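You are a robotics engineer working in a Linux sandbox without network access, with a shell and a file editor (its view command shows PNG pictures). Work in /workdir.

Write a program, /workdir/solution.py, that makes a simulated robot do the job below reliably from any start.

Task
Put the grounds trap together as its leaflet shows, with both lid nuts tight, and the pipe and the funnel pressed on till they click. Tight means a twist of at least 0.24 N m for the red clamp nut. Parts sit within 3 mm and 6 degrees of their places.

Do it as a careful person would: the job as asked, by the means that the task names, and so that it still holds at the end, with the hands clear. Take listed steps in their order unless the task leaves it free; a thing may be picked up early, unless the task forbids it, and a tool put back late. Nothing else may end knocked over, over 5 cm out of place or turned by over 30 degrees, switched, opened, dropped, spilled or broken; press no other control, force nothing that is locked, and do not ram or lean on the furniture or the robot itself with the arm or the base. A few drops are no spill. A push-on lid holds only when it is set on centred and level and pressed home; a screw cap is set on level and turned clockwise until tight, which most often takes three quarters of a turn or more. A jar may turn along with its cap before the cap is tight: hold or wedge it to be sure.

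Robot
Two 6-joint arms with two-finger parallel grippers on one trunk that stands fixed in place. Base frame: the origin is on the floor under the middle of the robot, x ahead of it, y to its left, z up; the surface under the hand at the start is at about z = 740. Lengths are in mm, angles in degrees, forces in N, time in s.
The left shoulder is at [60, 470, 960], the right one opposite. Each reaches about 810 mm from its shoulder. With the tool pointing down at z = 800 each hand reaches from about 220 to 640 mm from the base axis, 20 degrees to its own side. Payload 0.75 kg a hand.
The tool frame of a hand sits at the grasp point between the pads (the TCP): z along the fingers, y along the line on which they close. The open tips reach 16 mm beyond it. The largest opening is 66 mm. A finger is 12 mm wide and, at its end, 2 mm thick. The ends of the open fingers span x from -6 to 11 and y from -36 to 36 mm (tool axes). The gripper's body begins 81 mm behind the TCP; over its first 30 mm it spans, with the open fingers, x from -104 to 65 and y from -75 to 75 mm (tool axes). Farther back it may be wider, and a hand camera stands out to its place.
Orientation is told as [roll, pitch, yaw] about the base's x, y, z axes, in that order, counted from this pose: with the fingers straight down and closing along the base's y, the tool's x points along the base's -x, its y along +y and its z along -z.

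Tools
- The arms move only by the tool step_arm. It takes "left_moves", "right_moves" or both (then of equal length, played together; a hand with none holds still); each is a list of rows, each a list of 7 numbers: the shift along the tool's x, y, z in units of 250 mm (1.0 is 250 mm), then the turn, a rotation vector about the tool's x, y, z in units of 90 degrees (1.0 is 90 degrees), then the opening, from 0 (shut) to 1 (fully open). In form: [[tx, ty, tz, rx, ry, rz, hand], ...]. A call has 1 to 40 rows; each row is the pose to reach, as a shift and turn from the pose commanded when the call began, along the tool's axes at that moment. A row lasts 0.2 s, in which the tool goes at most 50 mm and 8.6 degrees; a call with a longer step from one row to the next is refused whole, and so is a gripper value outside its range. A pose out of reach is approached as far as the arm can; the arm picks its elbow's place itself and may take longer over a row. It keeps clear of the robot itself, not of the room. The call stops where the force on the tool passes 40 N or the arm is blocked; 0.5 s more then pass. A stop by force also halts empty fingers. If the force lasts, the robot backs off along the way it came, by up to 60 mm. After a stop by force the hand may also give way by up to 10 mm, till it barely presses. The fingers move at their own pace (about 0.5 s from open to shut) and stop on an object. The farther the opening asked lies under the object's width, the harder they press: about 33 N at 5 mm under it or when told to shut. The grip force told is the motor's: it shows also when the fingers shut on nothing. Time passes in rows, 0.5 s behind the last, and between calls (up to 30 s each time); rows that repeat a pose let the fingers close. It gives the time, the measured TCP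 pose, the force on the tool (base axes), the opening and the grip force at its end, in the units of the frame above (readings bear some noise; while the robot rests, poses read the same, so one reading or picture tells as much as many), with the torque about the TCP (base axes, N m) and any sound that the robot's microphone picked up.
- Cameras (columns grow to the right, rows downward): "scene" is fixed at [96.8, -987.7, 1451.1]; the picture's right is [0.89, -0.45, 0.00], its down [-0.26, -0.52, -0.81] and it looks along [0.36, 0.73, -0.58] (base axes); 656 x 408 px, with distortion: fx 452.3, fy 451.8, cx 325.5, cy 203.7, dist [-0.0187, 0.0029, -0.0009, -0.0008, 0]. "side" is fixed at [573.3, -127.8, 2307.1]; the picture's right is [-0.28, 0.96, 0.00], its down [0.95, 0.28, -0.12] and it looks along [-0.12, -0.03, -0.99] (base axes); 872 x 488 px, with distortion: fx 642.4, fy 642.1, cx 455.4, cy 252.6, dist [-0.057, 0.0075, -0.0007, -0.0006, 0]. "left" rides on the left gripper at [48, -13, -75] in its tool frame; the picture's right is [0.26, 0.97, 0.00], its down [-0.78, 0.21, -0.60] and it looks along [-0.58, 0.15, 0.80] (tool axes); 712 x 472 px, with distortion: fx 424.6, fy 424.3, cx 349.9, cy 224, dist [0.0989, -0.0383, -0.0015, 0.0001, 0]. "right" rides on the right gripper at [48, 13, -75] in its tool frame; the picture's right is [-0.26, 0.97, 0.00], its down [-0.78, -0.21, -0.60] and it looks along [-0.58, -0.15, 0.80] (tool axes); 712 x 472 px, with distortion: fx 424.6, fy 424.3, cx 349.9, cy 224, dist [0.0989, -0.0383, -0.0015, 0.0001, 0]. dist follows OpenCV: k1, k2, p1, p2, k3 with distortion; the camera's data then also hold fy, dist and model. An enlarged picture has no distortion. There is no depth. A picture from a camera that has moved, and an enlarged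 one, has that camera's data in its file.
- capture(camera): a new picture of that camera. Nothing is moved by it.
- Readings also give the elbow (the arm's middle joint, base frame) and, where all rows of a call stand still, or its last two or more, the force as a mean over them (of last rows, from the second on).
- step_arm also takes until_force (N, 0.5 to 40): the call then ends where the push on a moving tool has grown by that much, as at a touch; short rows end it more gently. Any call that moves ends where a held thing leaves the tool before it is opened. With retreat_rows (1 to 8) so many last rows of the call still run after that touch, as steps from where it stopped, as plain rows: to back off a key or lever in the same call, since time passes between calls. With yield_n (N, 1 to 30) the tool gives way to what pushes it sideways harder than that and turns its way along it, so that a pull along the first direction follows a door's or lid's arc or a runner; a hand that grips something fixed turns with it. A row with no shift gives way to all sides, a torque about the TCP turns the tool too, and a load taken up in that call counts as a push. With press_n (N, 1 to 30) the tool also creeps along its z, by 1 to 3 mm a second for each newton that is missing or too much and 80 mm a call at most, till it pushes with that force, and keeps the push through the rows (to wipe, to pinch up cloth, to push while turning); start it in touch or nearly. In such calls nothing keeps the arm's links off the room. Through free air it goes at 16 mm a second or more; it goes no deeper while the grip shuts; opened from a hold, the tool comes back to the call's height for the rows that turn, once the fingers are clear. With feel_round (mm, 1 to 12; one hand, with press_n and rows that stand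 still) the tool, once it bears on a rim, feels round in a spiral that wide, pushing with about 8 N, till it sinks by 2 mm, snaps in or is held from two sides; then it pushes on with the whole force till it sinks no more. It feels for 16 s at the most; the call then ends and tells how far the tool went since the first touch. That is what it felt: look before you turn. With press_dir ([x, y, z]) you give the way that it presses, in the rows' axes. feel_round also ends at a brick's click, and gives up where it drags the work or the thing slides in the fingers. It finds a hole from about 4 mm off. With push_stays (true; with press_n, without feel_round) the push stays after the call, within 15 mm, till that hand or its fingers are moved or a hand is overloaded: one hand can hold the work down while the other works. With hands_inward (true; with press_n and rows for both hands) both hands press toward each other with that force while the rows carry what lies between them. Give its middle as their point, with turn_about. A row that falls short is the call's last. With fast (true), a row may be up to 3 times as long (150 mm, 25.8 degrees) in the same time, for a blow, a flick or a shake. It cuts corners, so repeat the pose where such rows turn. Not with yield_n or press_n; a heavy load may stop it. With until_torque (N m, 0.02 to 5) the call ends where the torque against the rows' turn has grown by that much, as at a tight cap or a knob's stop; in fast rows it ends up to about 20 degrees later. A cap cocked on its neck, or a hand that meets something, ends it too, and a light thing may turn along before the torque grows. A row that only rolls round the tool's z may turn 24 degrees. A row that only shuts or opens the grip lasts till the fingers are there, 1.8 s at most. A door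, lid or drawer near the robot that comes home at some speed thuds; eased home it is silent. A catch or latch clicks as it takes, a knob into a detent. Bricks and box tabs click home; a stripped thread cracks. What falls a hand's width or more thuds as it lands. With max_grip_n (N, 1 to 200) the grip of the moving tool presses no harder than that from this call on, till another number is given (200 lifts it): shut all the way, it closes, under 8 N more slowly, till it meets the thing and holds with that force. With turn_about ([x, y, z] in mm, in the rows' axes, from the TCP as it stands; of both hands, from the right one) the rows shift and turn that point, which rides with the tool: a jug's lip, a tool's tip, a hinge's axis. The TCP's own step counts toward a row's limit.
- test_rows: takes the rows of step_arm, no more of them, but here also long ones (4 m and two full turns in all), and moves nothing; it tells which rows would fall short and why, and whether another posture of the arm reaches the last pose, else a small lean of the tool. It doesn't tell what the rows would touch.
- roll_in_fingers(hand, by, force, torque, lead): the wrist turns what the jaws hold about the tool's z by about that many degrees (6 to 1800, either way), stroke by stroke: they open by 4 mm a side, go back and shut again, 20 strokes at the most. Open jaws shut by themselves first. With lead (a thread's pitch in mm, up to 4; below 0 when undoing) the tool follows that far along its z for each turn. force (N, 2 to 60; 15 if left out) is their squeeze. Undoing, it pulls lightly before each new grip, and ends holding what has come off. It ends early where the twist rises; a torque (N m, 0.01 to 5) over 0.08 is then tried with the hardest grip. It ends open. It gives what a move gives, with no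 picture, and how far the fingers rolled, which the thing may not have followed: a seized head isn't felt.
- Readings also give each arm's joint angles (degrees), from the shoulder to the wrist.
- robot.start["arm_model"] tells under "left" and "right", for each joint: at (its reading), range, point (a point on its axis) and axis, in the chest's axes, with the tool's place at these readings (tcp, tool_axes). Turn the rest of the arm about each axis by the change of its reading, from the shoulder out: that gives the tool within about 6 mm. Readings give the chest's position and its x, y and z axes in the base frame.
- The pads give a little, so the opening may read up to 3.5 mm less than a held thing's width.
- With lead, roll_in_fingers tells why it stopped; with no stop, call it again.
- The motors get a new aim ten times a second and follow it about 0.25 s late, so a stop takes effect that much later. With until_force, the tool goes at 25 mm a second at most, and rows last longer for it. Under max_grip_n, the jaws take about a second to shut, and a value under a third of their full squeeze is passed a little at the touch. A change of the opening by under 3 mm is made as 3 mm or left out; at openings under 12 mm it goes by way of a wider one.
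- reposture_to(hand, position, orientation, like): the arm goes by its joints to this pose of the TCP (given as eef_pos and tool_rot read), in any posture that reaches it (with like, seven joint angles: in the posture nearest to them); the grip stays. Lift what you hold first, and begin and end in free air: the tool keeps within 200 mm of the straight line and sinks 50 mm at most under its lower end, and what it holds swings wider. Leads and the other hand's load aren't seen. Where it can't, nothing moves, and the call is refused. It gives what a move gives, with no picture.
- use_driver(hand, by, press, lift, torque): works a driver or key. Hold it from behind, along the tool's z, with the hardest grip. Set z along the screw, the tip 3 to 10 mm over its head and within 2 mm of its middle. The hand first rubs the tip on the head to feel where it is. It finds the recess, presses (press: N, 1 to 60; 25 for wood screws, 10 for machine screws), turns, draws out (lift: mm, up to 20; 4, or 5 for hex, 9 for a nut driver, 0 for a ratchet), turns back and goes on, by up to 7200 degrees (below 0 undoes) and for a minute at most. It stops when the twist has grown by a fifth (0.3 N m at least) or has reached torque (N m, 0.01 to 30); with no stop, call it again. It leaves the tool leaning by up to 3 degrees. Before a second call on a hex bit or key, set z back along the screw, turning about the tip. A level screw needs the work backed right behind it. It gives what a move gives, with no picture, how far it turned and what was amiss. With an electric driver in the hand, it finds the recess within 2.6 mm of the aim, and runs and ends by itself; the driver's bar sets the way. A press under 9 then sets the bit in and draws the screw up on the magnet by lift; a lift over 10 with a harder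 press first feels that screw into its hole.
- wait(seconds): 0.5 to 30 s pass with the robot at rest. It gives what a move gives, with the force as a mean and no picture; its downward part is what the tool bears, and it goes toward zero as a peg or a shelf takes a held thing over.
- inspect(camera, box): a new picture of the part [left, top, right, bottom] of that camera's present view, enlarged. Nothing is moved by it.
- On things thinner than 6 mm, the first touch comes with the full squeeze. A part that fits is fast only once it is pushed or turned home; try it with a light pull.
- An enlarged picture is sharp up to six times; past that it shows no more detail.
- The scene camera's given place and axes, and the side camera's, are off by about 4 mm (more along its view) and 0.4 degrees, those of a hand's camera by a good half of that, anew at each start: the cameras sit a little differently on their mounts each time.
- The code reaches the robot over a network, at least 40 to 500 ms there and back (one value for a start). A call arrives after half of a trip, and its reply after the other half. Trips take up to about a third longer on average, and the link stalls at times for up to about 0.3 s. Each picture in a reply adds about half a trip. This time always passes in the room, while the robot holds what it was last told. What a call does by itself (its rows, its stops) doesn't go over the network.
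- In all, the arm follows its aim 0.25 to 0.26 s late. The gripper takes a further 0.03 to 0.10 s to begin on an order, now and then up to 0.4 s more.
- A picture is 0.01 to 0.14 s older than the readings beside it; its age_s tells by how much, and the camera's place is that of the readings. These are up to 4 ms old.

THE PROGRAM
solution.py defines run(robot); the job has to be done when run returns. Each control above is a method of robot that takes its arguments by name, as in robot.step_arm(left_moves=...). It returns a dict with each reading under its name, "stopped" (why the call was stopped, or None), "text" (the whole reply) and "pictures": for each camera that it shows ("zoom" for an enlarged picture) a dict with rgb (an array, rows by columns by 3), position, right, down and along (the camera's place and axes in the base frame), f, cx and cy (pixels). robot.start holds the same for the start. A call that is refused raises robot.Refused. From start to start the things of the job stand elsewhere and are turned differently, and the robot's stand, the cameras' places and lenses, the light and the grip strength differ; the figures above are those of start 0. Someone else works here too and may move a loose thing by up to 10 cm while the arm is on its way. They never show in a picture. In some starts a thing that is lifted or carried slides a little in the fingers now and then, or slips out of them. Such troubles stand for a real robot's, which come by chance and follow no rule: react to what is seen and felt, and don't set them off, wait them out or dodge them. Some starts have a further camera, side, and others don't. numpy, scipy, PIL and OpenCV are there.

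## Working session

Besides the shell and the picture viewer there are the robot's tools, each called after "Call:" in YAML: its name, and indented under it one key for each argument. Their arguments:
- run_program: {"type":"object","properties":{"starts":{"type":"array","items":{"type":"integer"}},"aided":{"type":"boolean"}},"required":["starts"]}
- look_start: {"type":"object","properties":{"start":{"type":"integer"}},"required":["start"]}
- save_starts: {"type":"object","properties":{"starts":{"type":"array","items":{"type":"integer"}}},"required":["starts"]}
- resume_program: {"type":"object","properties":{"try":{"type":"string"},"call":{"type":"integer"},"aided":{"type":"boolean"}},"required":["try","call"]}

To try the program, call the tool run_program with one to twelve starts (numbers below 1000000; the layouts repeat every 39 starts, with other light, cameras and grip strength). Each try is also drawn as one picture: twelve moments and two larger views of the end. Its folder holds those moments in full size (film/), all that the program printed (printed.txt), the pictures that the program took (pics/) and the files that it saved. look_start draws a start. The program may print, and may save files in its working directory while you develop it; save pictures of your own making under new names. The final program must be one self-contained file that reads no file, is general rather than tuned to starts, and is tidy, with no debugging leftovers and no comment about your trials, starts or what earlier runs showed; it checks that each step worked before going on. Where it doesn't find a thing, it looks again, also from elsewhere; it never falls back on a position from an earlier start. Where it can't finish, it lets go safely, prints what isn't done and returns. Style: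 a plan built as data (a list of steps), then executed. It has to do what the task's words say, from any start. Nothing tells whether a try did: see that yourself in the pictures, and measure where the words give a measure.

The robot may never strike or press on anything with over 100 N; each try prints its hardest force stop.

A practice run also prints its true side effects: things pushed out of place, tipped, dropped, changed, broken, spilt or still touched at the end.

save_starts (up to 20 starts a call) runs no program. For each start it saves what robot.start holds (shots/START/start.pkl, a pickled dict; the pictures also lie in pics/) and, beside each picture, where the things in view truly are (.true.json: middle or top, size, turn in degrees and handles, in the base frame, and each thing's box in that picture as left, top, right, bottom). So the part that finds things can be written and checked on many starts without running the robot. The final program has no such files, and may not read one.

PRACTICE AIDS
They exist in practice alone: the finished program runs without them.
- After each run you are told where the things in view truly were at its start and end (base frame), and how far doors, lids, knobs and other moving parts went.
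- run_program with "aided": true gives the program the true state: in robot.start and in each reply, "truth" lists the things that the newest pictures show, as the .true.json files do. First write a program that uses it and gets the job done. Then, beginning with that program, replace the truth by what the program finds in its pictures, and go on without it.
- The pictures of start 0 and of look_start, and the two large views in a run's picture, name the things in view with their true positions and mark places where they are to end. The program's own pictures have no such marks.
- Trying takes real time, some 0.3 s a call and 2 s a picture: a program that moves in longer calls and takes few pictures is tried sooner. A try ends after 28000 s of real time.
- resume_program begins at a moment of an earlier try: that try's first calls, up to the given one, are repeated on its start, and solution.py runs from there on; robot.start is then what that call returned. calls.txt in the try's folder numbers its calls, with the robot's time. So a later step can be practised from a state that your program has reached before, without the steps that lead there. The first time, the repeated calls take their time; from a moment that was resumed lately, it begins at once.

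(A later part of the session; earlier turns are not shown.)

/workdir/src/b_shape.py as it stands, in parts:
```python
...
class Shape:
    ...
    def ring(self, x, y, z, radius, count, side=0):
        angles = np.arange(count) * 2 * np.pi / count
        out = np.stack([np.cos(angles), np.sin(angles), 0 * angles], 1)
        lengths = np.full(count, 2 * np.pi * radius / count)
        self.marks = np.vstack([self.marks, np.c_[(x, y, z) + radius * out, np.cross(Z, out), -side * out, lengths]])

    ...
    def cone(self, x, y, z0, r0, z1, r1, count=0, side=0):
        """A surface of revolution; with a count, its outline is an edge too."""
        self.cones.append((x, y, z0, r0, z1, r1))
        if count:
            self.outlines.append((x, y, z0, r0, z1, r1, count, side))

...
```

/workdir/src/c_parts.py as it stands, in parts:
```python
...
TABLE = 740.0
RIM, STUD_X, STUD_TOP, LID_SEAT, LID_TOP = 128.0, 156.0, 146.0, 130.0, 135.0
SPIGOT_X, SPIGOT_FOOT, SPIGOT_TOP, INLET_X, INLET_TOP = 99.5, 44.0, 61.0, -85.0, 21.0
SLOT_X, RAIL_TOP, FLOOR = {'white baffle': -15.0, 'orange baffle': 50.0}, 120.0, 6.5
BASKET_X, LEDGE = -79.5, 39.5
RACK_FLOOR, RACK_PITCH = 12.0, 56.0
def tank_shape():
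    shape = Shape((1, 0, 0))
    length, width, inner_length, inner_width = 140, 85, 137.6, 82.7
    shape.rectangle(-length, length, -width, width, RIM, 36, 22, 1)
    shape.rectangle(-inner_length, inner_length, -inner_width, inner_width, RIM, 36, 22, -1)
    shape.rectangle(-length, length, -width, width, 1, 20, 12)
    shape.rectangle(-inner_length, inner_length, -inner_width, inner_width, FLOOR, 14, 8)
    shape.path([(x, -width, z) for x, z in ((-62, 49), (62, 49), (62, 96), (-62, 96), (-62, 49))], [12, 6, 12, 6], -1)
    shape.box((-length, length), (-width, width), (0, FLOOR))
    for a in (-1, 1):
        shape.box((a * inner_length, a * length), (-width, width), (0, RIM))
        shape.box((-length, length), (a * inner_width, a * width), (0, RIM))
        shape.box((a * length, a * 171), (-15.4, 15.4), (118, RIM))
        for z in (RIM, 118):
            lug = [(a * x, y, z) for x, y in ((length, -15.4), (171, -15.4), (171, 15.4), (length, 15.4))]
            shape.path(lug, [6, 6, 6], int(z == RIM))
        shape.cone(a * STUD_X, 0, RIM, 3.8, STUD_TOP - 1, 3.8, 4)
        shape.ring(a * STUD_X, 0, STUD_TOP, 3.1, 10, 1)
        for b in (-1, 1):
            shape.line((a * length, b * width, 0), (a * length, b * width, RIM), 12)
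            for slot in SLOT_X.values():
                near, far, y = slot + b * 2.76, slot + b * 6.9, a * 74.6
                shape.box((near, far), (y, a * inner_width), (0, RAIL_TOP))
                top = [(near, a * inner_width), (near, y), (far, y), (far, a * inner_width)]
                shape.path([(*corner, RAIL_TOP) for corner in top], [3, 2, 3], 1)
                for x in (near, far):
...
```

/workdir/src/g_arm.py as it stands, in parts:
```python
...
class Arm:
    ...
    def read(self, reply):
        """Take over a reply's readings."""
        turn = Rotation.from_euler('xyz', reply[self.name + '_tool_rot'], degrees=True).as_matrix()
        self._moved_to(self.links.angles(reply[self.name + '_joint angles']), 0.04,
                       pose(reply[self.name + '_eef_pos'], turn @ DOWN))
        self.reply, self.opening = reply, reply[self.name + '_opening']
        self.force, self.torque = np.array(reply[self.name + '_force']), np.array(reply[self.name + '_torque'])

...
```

```bash
cd /workdir && python3 - <<'E'
def sub(f,a,b):
    s=open(f).read(); assert a in s,(f,a); open(f,'w').write(s.replace(a,b))
f='src/c_parts.py'
sub(f,'128.0, 156.0, 146.0','128.7, 156.0, 146.0')
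sub(f,'-width, width, 1, 20, 12)','-width, width, 0.2, 20, 12)')
sub(f,'((-62, 49), (62, 49), (62, 96), (-62, 96), (-62, 49))','((-62, 50), (62, 50), (62, 97), (-62, 97), (-62, 50))')
sub(f,'shape.ring(a * STUD_X, 0, STUD_TOP, 3.1, 10, 1)','shape.ring(a * STUD_X, 0, STUD_TOP - 0.6, 3.1, 10, 1)')
sub(f,'shape.cone(a * STUD_X, 0, RIM, 3.8, STUD_TOP - 1, 3.8, 4)','shape.cone(a * STUD_X, 0, RIM, 3.9, STUD_TOP - 2, 3.9, 4)')
sub(f,'BASKET_X, LEDGE = -79.5, 39.5','BASKET_X, LEDGE = -79.5, 39.3')
E
python3 dev/resid.py tank 032:21,24,28,71,73,164,177,203 029:29,32,35,40,43,45,179,231,261,284,326,369 031:21,24,28,33,36,38,61,77 | cut -c1-620
```

```text
30 views ['032/21 0.69', '032/24 0.65', '032/28 0.67', '032/71 0.59', '032/73 0.60', '032/164 0.87', '032/177 0.70', '032/203 0.86', '029/29 0.65', '029/32 0.57', '029/35 0.67', '029/40 0.66', '029/43 0.69', '029/45 0.69', '029/179 0.67', '029/231 0.65', '029/231 0.67', '029/261 0.57', '029/261 0.69', '029/284 0.65', '029/326 0.59', '029/369 0.66', '031/21 0.67', '031/24 0.64', '031/28 0.67', '031/33 0.64', '031/36 0.70', '031/38 0.69', '031/61 0.58', '031/77 0.92']
line [137.6 -82.7 128.7] [137.6  82.7 128.7] n 251 hit 0.98 move [ 0.23 -0.   -0.47]
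line [137.6  82.7 128.7] [-137.6   82.7  128.7] n 451 hit 0.96 move [ 0.    0.22 -0.46]
line [-140.   -85.     0.2] [140.  -85.    0.2] n 292 hit 1.00 move [-0.    0.97 -1.48]
line [-137.6  -82.7    6.5] [137.6 -82.7   6.5] n 58 hit 0.95 move [0.   0.36 0.63]
line [137.6 -82.7   6.5] [137.6  82.7   6.5] n 52 hit 1.00 move [-0.61  0.    0.04]
line [-137.6   82.7    6.5] [-137.6  -82.7    6.5] n 116 hit 0.94 move [-0.09  0.   -0.55]
line [-62. -85.  50.] [ 62. -85.  50.] n 180 hit 1.00 move [-0.   -0.2   0.55]
line [ 62. -85.  97.] [-62. -85.  97.] n 178 hit 1.00 move [ 0.   -0.89  1.02]
line [-171.   -15.4  118. ] [-171.    15.4  118. ] n 12 hit 1.00 move [0.99 0.   0.66]
line [-17.76 -82.7  120.  ] [-17.76 -74.6  120.  ] n 41 hit 0.93 move [-0.24 -0.    0.73]
line [-21.9 -74.6 120. ] [-21.9 -82.7 120. ] n 41 hit 0.95 move [0.15 0.   0.46]
line [ 47.24 -82.7  120.  ] [ 47.24 -74.6  120.  ] n 42 hit 0.98 move [-0.03 -0.    0.83]
line [ 43.1 -74.6   6.5] [ 43.1 -74.6 120. ] n 76 hit 0.83 move [0.54 0.49 0.  ]
line [-12.24 -82.7  120.  ] [-12.24 -74.6  120.  ] n 46 hit 0.96 move [-0.08 -0.    0.63]
line [ -8.1 -74.6   6.5] [ -8.1 -74.6 120. ] n 92 hit 1.00 move [-0.48 -0.38 -0.  ]
line [ 56.9 -74.6 120. ] [ 56.9 -82.7 120. ] n 45 hit 0.96 move [-0.02  0.    0.7 ]
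line [ 56.9 -74.6   6.5] [ 56.9 -74.6 120. ] n 68 hit 0.99 move [-0.45 -0.47 -0.  ]
line [-137.6  -70.3   39.3] [-24.3 -70.3  39.3] n 97 hit 1.00 move [-0.    0.13 -0.61]
line [-24.3 -82.7  39.3] [-137.6  -82.7   39.3] n 60 hit 0.97 move [0.   1.02 0.83]
line [140.  -15.4 128.7] [171.  -15.4 128.7] n 78 hit 1.00 move [-0.   -0.05 -0.45]
line [171.  -15.4 128.7] [171.   15.4 128.7] n 66 hit 0.70 move [-0.03  0.    0.49]
line [140.  -15.4 118. ] [171.  -15.4 118. ] n 55 hit 0.95 move [ 0.   -0.23  0.95]
line [-17.76  82.7  120.  ] [-17.76  74.6  120.  ] n 55 hit 1.00 move [0.02 0.   0.69]
line [-21.9  74.6 120. ] [-21.9  82.7 120. ] n 53 hit 1.00 move [ 0.1  -0.    0.52]
line [ 47.24  82.7  120.  ] [ 47.24  74.6  120.  ] n 45 hit 1.00 move [0.28 0.   0.77]
line [47.24 74.6   6.5 ] [ 47.24  74.6  120.  ] n 138 hit 1.00 move [-0.07 -0.56  0.  ]
line [-12.24  82.7  120.  ] [-12.24  74.6  120.  ] n 57 hit 1.00 move [0.02 0.   0.65]
line [ -8.1  74.6 120. ] [ -8.1  82.7 120. ] n 57 hit 1.00 move [ 0.   -0.    0.64]
line [ 56.9  74.6 120. ] [ 56.9  82.7 120. ] n 48 hit 1.00 move [ 0.19 -0.    0.75]
line [-137.6   70.3   39.3] [-24.3  70.3  39.3] n 180 hit 0.97 move [-0.   -0.22 -0.87]
```

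View /workdir/v/a.png

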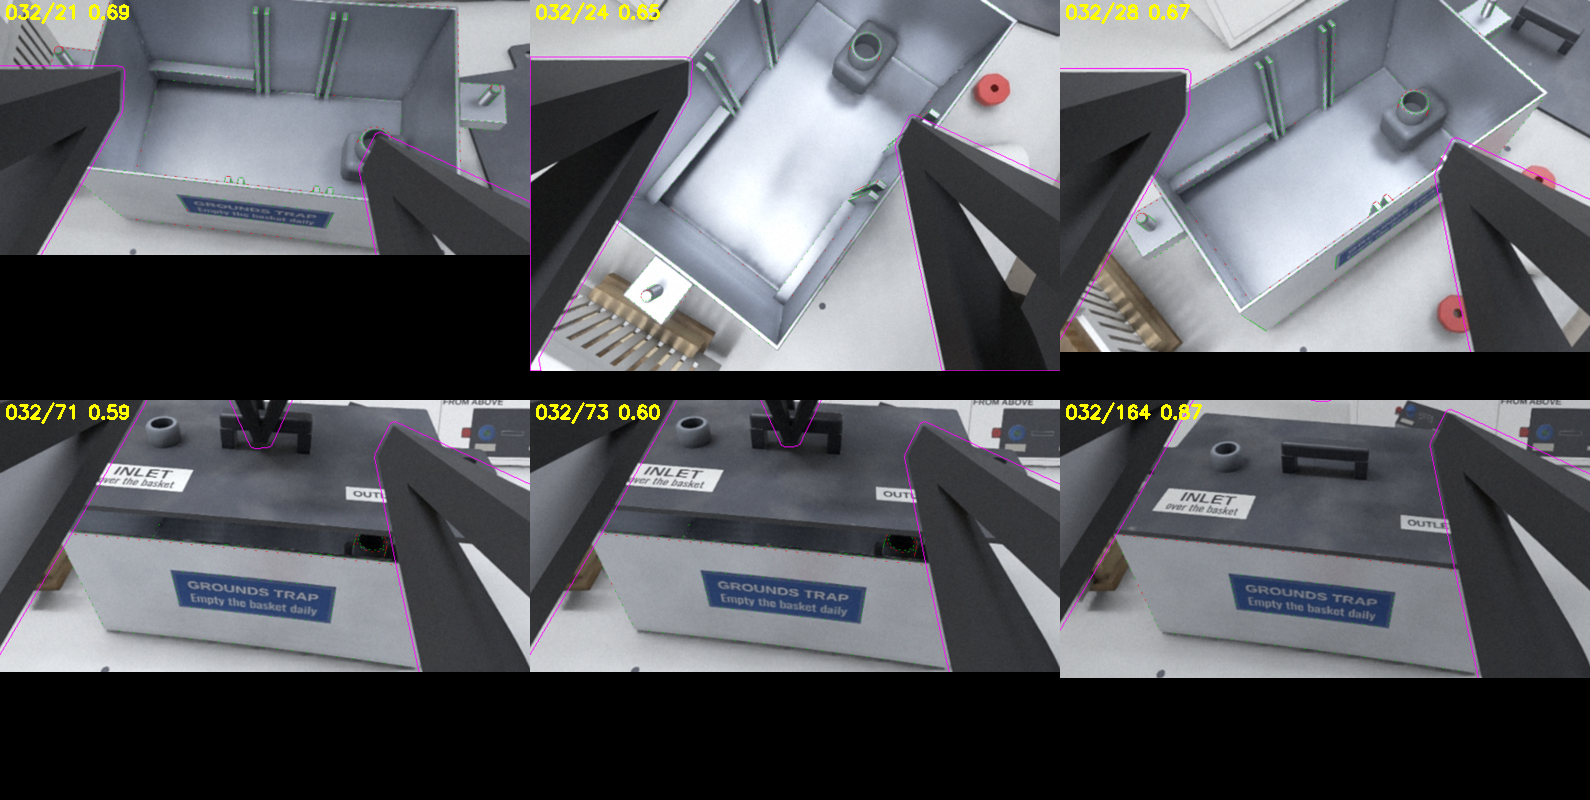

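```bash
cd /workdir && wc -l src/*.py && ls dev runs
```

```text
   101 src/a_geom.py
   118 src/b_shape.py
   143 src/c_parts.py
   207 src/d_vision.py
   220 src/e_belief.py
    71 src/f_kin.py
   337 src/g_arm.py
   333 src/h_cell.py
   156 src/i_find.py
   234 src/j_hand.py
   174 src/k_tank.py
   259 src/m_steps.py
  2353 total
dev:
fake.py
fakeall.sh
head.py
hook.py
joints.py
lg.py
lib.py
lk.py
mk.sh
plans.py
resid.py
sheet.py
t_cal.py
truth.py
x_hand.py
x_nut.py
x_servo.py

runs:
003_start0
004_start0
005_start0
006_start0
007_start0
008_start0
008_start1
008_start2
008_start3
008_start4
008_start5
009_start0
009_start22
009_start9
010_start0
011_start2
012_start2
013_start2
014_start2
015_start2
016_start2
017_start2
018_start2
019_start2
020_start2
021_start2
022_start2
023_start9
024_start9
025_start9
026_start9
027_start9
028_start41
029_start45
030_start9
031_start33
032_start72
```

```bash
cd /workdir && cat src/a_geom.py src/b_shape.py src/c_parts.py
```

```text
import itertools
from functools import partial

import cv2
import numpy as np
from scipy.linalg import block_diag
from scipy.ndimage import map_coordinates
from scipy.spatial import ConvexHull
from scipy.spatial.transform import Rotation

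# ----------------------------------------------------------------------------------------------
# Poses: 4 x 4 matrices, lengths in mm, angles in degrees
# ----------------------------------------------------------------------------------------------

X, Y, Z = np.eye(3)
DOWN = np.diag([-1.0, 1.0, -1.0])


def norm(v):
    return float(np.linalg.norm(v))


def unit(v):
    return v / np.maximum(np.linalg.norm(v, axis=-1, keepdims=True), 1e-12)


def wrap(angle, period=360.0):
    return (angle + period / 2) % period - period / 2


def rot(vector):
    """Rotation matrix of a rotation vector in degrees."""
    return cv2.Rodrigues(np.radians(np.asarray(vector, float)))[0]


def rotvec(matrix):
    return Rotation.from_matrix(matrix[:3, :3]).as_rotvec(degrees=True)


def pose(position=(0, 0, 0), rotation=None):
    T = np.eye(4)
    T[:3, 3] = position
    if rotation is not None:
        T[:3, :3] = rotation
    return T


def flat(x, y, z, yaw):
    return pose((x, y, z), rot(Z * yaw))


def yaw_of(T):
    return float(np.degrees(np.arctan2(T[1, 0], T[0, 0])))


def tilt_of(T):
    return float(np.degrees(np.arccos(np.clip(T[2, 2], -1, 1))))


def inv(T):
    return pose(-T[:3, :3].T @ T[:3, 3], T[:3, :3].T)


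def apply(T, points):
    return np.asarray(points, float) @ T[:3, :3].T + T[:3, 3]


def placed(poses, points):
    """The points at each of many poses."""
    return points @ poses[:, :3, :3].transpose(0, 2, 1) + poses[:, None, :3, 3]


def thinned(points, spacing):
    return points[np.unique(np.rint(points / spacing), axis=0, return_index=True)[1]]


def shifted(T, shift):
    return pose(T[:3, 3] + shift, T[:3, :3])


def turned(T, vector, pivot=None):
    """T turned by a rotation vector (base axes) about a point, by default its own origin."""
    pivot = T[:3, 3] if pivot is None else np.asarray(pivot, float)
    R = rot(vector)
    return pose(pivot + R @ (T[:3, 3] - pivot), R @ T[:3, :3])


def gap(A, B):
    """Shift and rotation vector (base axes) that take pose A to pose B."""
    return B[:3, 3] - A[:3, 3], rotvec(B[:3, :3] @ A[:3, :3].T)


def between(A, B, share):
    shift, turn = gap(A, B)
    return shifted(turned(A, turn * share), shift * share)


def swing(a, b):
    """Shortest rotation vector that takes direction a to direction b."""
    axis = np.cross(a, b)
    return unit(axis) * np.degrees(np.arctan2(norm(axis), np.dot(a, b)))


# ----------------------------------------------------------------------------------------------
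# Shapes: the edges that a part shows and the solids that hide them
# ----------------------------------------------------------------------------------------------

class Shape:
    """Edges and solids of a part in its own frame; round features stand along its z.

    An edge may have an inward direction: crossing it that way, the picture should change by tone
    (lighter, redder, yellower).
    """

    def __init__(self, tone=(0, 0, 0)):
        self.tone = np.array(tone, float)
        self.marks = np.zeros((0, 10))
        self.boxes, self.cones, self.outlines, self.brows = [], [], [], []

    @staticmethod
    def _line(a, b, count, inward):
        shares = (np.arange(count)[:, None] + 1.0) / (count + 1)
        rest = np.r_[unit(b - a), inward, norm(b - a) / max(count, 1)]
        return np.c_[a + shares * (b - a), np.tile(rest, (count, 1))]

    def line(self, a, b, count, inward=(0, 0, 0)):
        self.marks = np.vstack([self.marks, self._line(np.array(a, float), np.array(b, float), count, inward)])

    def brow(self, a, b, count, inward):
        """A rounded edge, which shows only from its inward side."""
        self.brows.append(self._line(np.array(a, float), np.array(b, float), count, inward))

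    def path(self, corners, counts, side=0):
        """Edges from corner to corner; inward is toward (side 1) or away from (-1) their middle."""
        corners = np.array(corners, float)
        middle = (corners.min(0) + corners.max(0)) / 2
        for a, b, count in zip(corners, corners[1:], counts):
            self.line(a, b, count, side * unit(middle - (a + b) / 2))

    def rectangle(self, x0, x1, y0, y1, z, nx, ny, side=0):
        self.path([(x0, y0, z), (x1, y0, z), (x1, y1, z), (x0, y1, z), (x0, y0, z)], [nx, ny, nx, ny], side)

    def ring(self, x, y, z, radius, count, side=0):
        angles = np.arange(count) * 2 * np.pi / count
        out = np.stack([np.cos(angles), np.sin(angles), 0 * angles], 1)
        lengths = np.full(count, 2 * np.pi * radius / count)
        self.marks = np.vstack([self.marks, np.c_[(x, y, z) + radius * out, np.cross(Z, out), -side * out, lengths]])

    def box(self, xs, ys, zs):
        self.boxes.append(np.sort([xs, ys, zs], axis=1).T)

    def cone(self, x, y, z0, r0, z1, r1, count=0, side=0):
        """A surface of revolution; with a count, its outline is an edge too."""
        self.cones.append((x, y, z0, r0, z1, r1))
        if count:
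            self.outlines.append((x, y, z0, r0, z1, r1, count, side))

    def edges(self, eye):
        """Rows of point, tangent, inward direction and length for all edges as seen from eye."""
        marks = [self.marks] + [brow for brow in self.brows if (eye - brow[0, :3]) @ brow[0, 6:9] > 0]
        for x, y, z0, r0, z1, r1, count, side in self.outlines:
            reach = np.hypot(eye[0] - x, eye[1] - y)
            radius = r0 + (r1 - r0) * (eye[2] - z0) / (z1 - z0)
            for way in (-1, 1) if abs(radius) < reach else ():
                angle = np.arctan2(eye[1] - y, eye[0] - x) + way * np.arccos(radius / reach)
                out = np.array([np.cos(angle), np.sin(angle), 0])
                marks.append(self._line((x, y, z0) + r0 * out, (x, y, z1) + r1 * out, count, -side * out))
        return np.vstack(marks)

    def bounds(self):
        """Lowest and highest corner of the box around the solids."""
        cones = [[(x - r, y - r, z0), (x + r, y + r, z1)] for x, y, z0, r0, z1, r1 in self.cones for r in (r0, r1)]
        corners = np.reshape(self.boxes + cones, (-1, 3))
        return corners.min(0), corners.max(0)

    def distances(self, points):
        """How far points lie outside the solids (below 0: inside); round ones count as filled."""
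        best, points = np.full(len(points), np.inf), np.ascontiguousarray(points.T)
        outs = [np.abs(points - (low + high)[:, None] / 2) - (high - low)[:, None] / 2 for low, high in self.boxes]
        for x, y, z0, r0, z1, r1 in self.cones:
            radius = np.interp(points[2], (z0, z1), (r0, r1))
            outs.append(np.array([np.hypot(points[0] - x, points[1] - y) - radius, np.maximum(z0 - points[2], points[2] - z1)]))
        for out in outs:
            best = np.minimum(best, np.sqrt((np.maximum(out, 0) ** 2).sum(0)) + np.minimum(out.max(0), 0))
        return best

    def may_hide(self, T, points, eye):
        """Whether the shape, at pose T, comes near any line from the points to eye."""
        low, high = self.bounds()
        middle = apply(T, (low + high) / 2) - eye
        rays = unit(points - eye)
        return bool((np.linalg.norm(middle - rays * (rays @ middle)[:, None], axis=1) < norm(high - low) / 2).any())

    def hides(self, points, eye, grow=-0.2):
        """Whether the solids, grown by so much, lie between each point and eye."""
        hidden = np.zeros(len(points), bool)
        span = np.linalg.norm(eye - points, axis=1)
        rays = (eye - points) / span[:, None]
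        with np.errstate(divide='ignore', invalid='ignore'):
            for low, high in self.boxes:
                a, b = (low - grow - points) / rays, (high + grow - points) / rays
                enter, leave = np.minimum(a, b).max(1), np.maximum(a, b).min(1)
                hidden |= (enter < leave) & (leave > 0) & (enter < span)
            for x, y, z0, r0, z1, r1 in self.cones:
                p = points - (x, y, z0)
                if z0 == z1:
                    t = -p[:, 2] / rays[:, 2]
                    radius = np.linalg.norm(p[:, :2] + t[:, None] * rays[:, :2], axis=1)
                    hidden |= (t > 0.6) & (t < span) & (radius > r0 - grow) & (radius < r1 + grow)
                    continue
                slope = (r1 - r0) / (z1 - z0)
                r, dr = r0 + grow + slope * p[:, 2], slope * rays[:, 2]
                a = (rays[:, :2] ** 2).sum(1) - dr * dr
                b = (p[:, :2] * rays[:, :2]).sum(1) - r * dr
                root = np.sqrt(b * b - a * ((p[:, :2] ** 2).sum(1) - r * r))
                for t in ((-b - root) / a, (-b + root) / a):
                    height = p[:, 2] + t * rays[:, 2]
                    hidden |= (t > 0.6) & (t < span) & (height > -grow) & (height < z1 - z0 + grow)
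        return hidden


# ----------------------------------------------------------------------------------------------
# The kit: each part's origin is the middle of its underside; the tank's x points to its outlet
# ----------------------------------------------------------------------------------------------

TABLE = 740.0
RIM, STUD_X, STUD_TOP, LID_SEAT, LID_TOP = 128.7, 156.0, 146.0, 130.0, 135.0
SPIGOT_X, SPIGOT_FOOT, SPIGOT_TOP, INLET_X, INLET_TOP = 99.5, 44.0, 61.0, -85.0, 21.0
SLOT_X, RAIL_TOP, FLOOR = {'white baffle': -15.0, 'orange baffle': 50.0}, 120.0, 6.5
BASKET_X, LEDGE = -79.5, 39.3
RACK_FLOOR, RACK_PITCH = 12.0, 56.0


def tank_shape():
    shape = Shape((1, 0, 0))
    length, width, inner_length, inner_width = 140, 85, 137.6, 82.7
    shape.rectangle(-length, length, -width, width, RIM, 36, 22, 1)
    shape.rectangle(-inner_length, inner_length, -inner_width, inner_width, RIM, 36, 22, -1)
    shape.rectangle(-length, length, -width, width, 0.2, 20, 12)
    shape.rectangle(-inner_length, inner_length, -inner_width, inner_width, FLOOR, 14, 8)
    shape.path([(x, -width, z) for x, z in ((-62, 50), (62, 50), (62, 97), (-62, 97), (-62, 50))], [12, 6, 12, 6], -1)
    shape.box((-length, length), (-width, width), (0, FLOOR))
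    for a in (-1, 1):
        shape.box((a * inner_length, a * length), (-width, width), (0, RIM))
        shape.box((-length, length), (a * inner_width, a * width), (0, RIM))
        shape.box((a * length, a * 171), (-15.4, 15.4), (118, RIM))
        for z in (RIM, 118):
            lug = [(a * x, y, z) for x, y in ((length, -15.4), (171, -15.4), (171, 15.4), (length, 15.4))]
            shape.path(lug, [6, 6, 6], int(z == RIM))
        shape.cone(a * STUD_X, 0, RIM, 3.9, STUD_TOP - 2, 3.9, 4)
        shape.ring(a * STUD_X, 0, STUD_TOP - 0.6, 3.1, 10, 1)
        for b in (-1, 1):
            shape.line((a * length, b * width, 0), (a * length, b * width, RIM), 12)
            for slot in SLOT_X.values():
                near, far, y = slot + b * 2.76, slot + b * 6.9, a * 74.6
                shape.box((near, far), (y, a * inner_width), (0, RAIL_TOP))
                top = [(near, a * inner_width), (near, y), (far, y), (far, a * inner_width)]
                shape.path([(*corner, RAIL_TOP) for corner in top], [3, 2, 3], 1)
                for x in (near, far):
                    shape.line((x, y, FLOOR), (x, y, RAIL_TOP), 10)
        shape.box((-inner_length, -24.3), (a * 70.3, a * inner_width), (LEDGE - 3, LEDGE))
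        ledge = [(-inner_length, 70.3), (-24.3, 70.3), (-24.3, inner_width), (-inner_length, inner_width)]
        shape.path([(x, a * y, LEDGE) for x, y in ledge], [12, 2, 8])
    shape.ring(SPIGOT_X, 0, SPIGOT_TOP, 14.2, 16, 1)
    shape.ring(SPIGOT_X, 0, SPIGOT_TOP, 11.8, 14, -1)
    shape.cone(SPIGOT_X, 0, SPIGOT_FOOT, 15, SPIGOT_TOP - 1, 14.6, 4)
    shape.box((78, inner_length), (-21, 21), (0, SPIGOT_FOOT))
    shape.box((length, 172), (-15, 15), (6, 36))
    return shape


def lid_shape():
    shape = Shape((-1, 0, 0))
    shape.box((-141, 141), (-86, 86), (0, 4.6))
    shape.box((-171, 171), (-18.4, 18.4), (0, 4.6))
    shape.box((-36, 36), (-6.3, 6.3), (23.5, 35.8))
    for a in (-1, 1):
        for edge, z in ((shape.line, 0.4), (shape.brow, 4.5)):
            edge((-139, a * 86, z), (139, a * 86, z), 30, -a * Y)
            edge((a * 171, -16, z), (a * 171, 16, z), 5, -a * X)
            for b in (-1, 1):
                edge((a * 141, b * 21, z), (a * 141, b * 83, z), 9, -a * X)
                edge((a * 144, b * 18.4, z), (a * 168, b * 18.4, z), 5, -b * Y)
        shape.ring(a * STUD_X, 0, 5, 5, 10)
        shape.box((a * 25, a * 35.5), (-6.3, 6.3), (0, 35.8))
        for x, y in itertools.product((25, 35.5), (-6.4, 6.4)):
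            shape.line((a * x, y, 5), (a * x, y, 23), 3)
        shape.brow((-35, a * 6.1, 35.7), (35, a * 6.1, 35.7), 12, -a * Y)
        shape.line((-25, a * 6.1, 23.3), (25, a * 6.1, 23.3), 8)
    shape.ring(INLET_X, 0, INLET_TOP, 11.5, 16)
    shape.ring(INLET_X, 0, INLET_TOP, 8.5, 14, 1)
    shape.cone(INLET_X, 0, 5, 12.9, 16, 12.9, 3)
    shape.cone(INLET_X, 0, 16, 12.9, INLET_TOP, 11.5, 2)
    shape.rectangle(-120, -50, -65.1, -38.7, 5, 12, 6, -1)
    shape.rectangle(62.7, 127, -59.2, -44.7, 5, 12, 4, -1)
    return shape


def basket_shape():
    shape = Shape((0, -1, 0))
    shape.rectangle(-52, 52, -77, 77, 80, 14, 20, 1)
    shape.rectangle(-49, 49, -74, 74, 80, 14, 20)
    shape.rectangle(-52, 52, -77, 77, 0, 10, 14, 1)
    shape.box((-52, 52), (-77, 77), (0, 3))
    shape.box((-52, 52), (-6.1, 6.1), (63.4, 79))
    for a in (-1, 1):
        shape.box((a * 49, a * 52), (-77, 77), (0, 80))
        shape.box((-52, 52), (a * 74, a * 77), (0, 80))
        for b, z in ((-1, 63.4), (1, 79)):
            shape.line((a * 52, b * 77, 0), (a * 52, b * 77, 80), 8)
            shape.line((-49, a * 6.1, z), (49, a * 6.1, z), 12)
    return shape


def baffle_shape(slotted):
    shape = Shape((0, 0, 0) if slotted else (0, 1, 1))
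    shape.box((-2, 2), (-81, 81), (0, 102))
    shape.box((-6, 6), (-30, 30), (102, 119))
    for a in (-1, 1):
        def on_face(x, *corners):
            return [(a * x, y, z) for y, z in corners]
        shape.path(on_face(2, (-30, 102), (-81, 102), (-81, 0), (81, 0), (81, 102), (30, 102)), [8, 16, 22 * slotted, 16, 8], 1)
        shape.path(on_face(5.7, (-30, 102), (-30, 118.7), (30, 118.7), (30, 102)), [4, 9, 4], 1)
        shape.line((-5.5, a * 30, 118.7), (5.5, a * 30, 118.7), 2)
        if slotted:
            for middle, side in itertools.product(range(-60, 61, 12), (-2, 2)):
                shape.path(on_face(2, (middle + side, 22), (middle + side, 85)), [2])
        else:
            shape.path(on_face(2, (-81, 0), (-38.5, 0), (-38.5, 26), (38.5, 26), (38.5, 0), (81, 0)), [6, 4, 10, 4, 6])
    return shape


def pipe_shape():
    shape = Shape((1, 0, 0))
    for z in (0, 70):
        shape.ring(0, 0, z, 19.3, 28)
        shape.ring(0, 0, z, 16.4, 22, -1)
        shape.cone(0, 0, z, 16.4, z, 19.3)
    shape.cone(0, 0, 0, 19.5, 70, 19.5, 16)
    return shape


def funnel_shape():
    shape = Shape((0, -0.5, -1))
    shape.ring(0, 0, 50, 27.9, 32, 1)
    shape.ring(0, 0, 50, 25.3, 28)
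    shape.ring(0, 0, 0, 16.6, 20, 1)
    shape.cone(0, 0, 0, 16.6, 20, 16.6, 5, 1)
    shape.cone(0, 0, 20, 16.6, 45, 27.9, 6, 1)
    shape.cone(0, 0, 45, 27.9, 50, 27.9, 2, 1)
    return shape


def nut_shape():
    shape = Shape((0, 1, 0))
    shape.ring(0, 0, 15.5, 16.2, 30, 1)
    shape.ring(0, 0, 5.5, 16.4, 30, 1)
    shape.ring(0, 0, 16, 4.15, 16)
    shape.cone(0, 0, 5.7, 16.55, 15, 16.55, 4, 1)
    shape.cone(0, 0, 0, 8, 5.7, 8)
    shape.cone(0, 0, 15.4, 4.3, 15.4, 15.9)
    return shape
```

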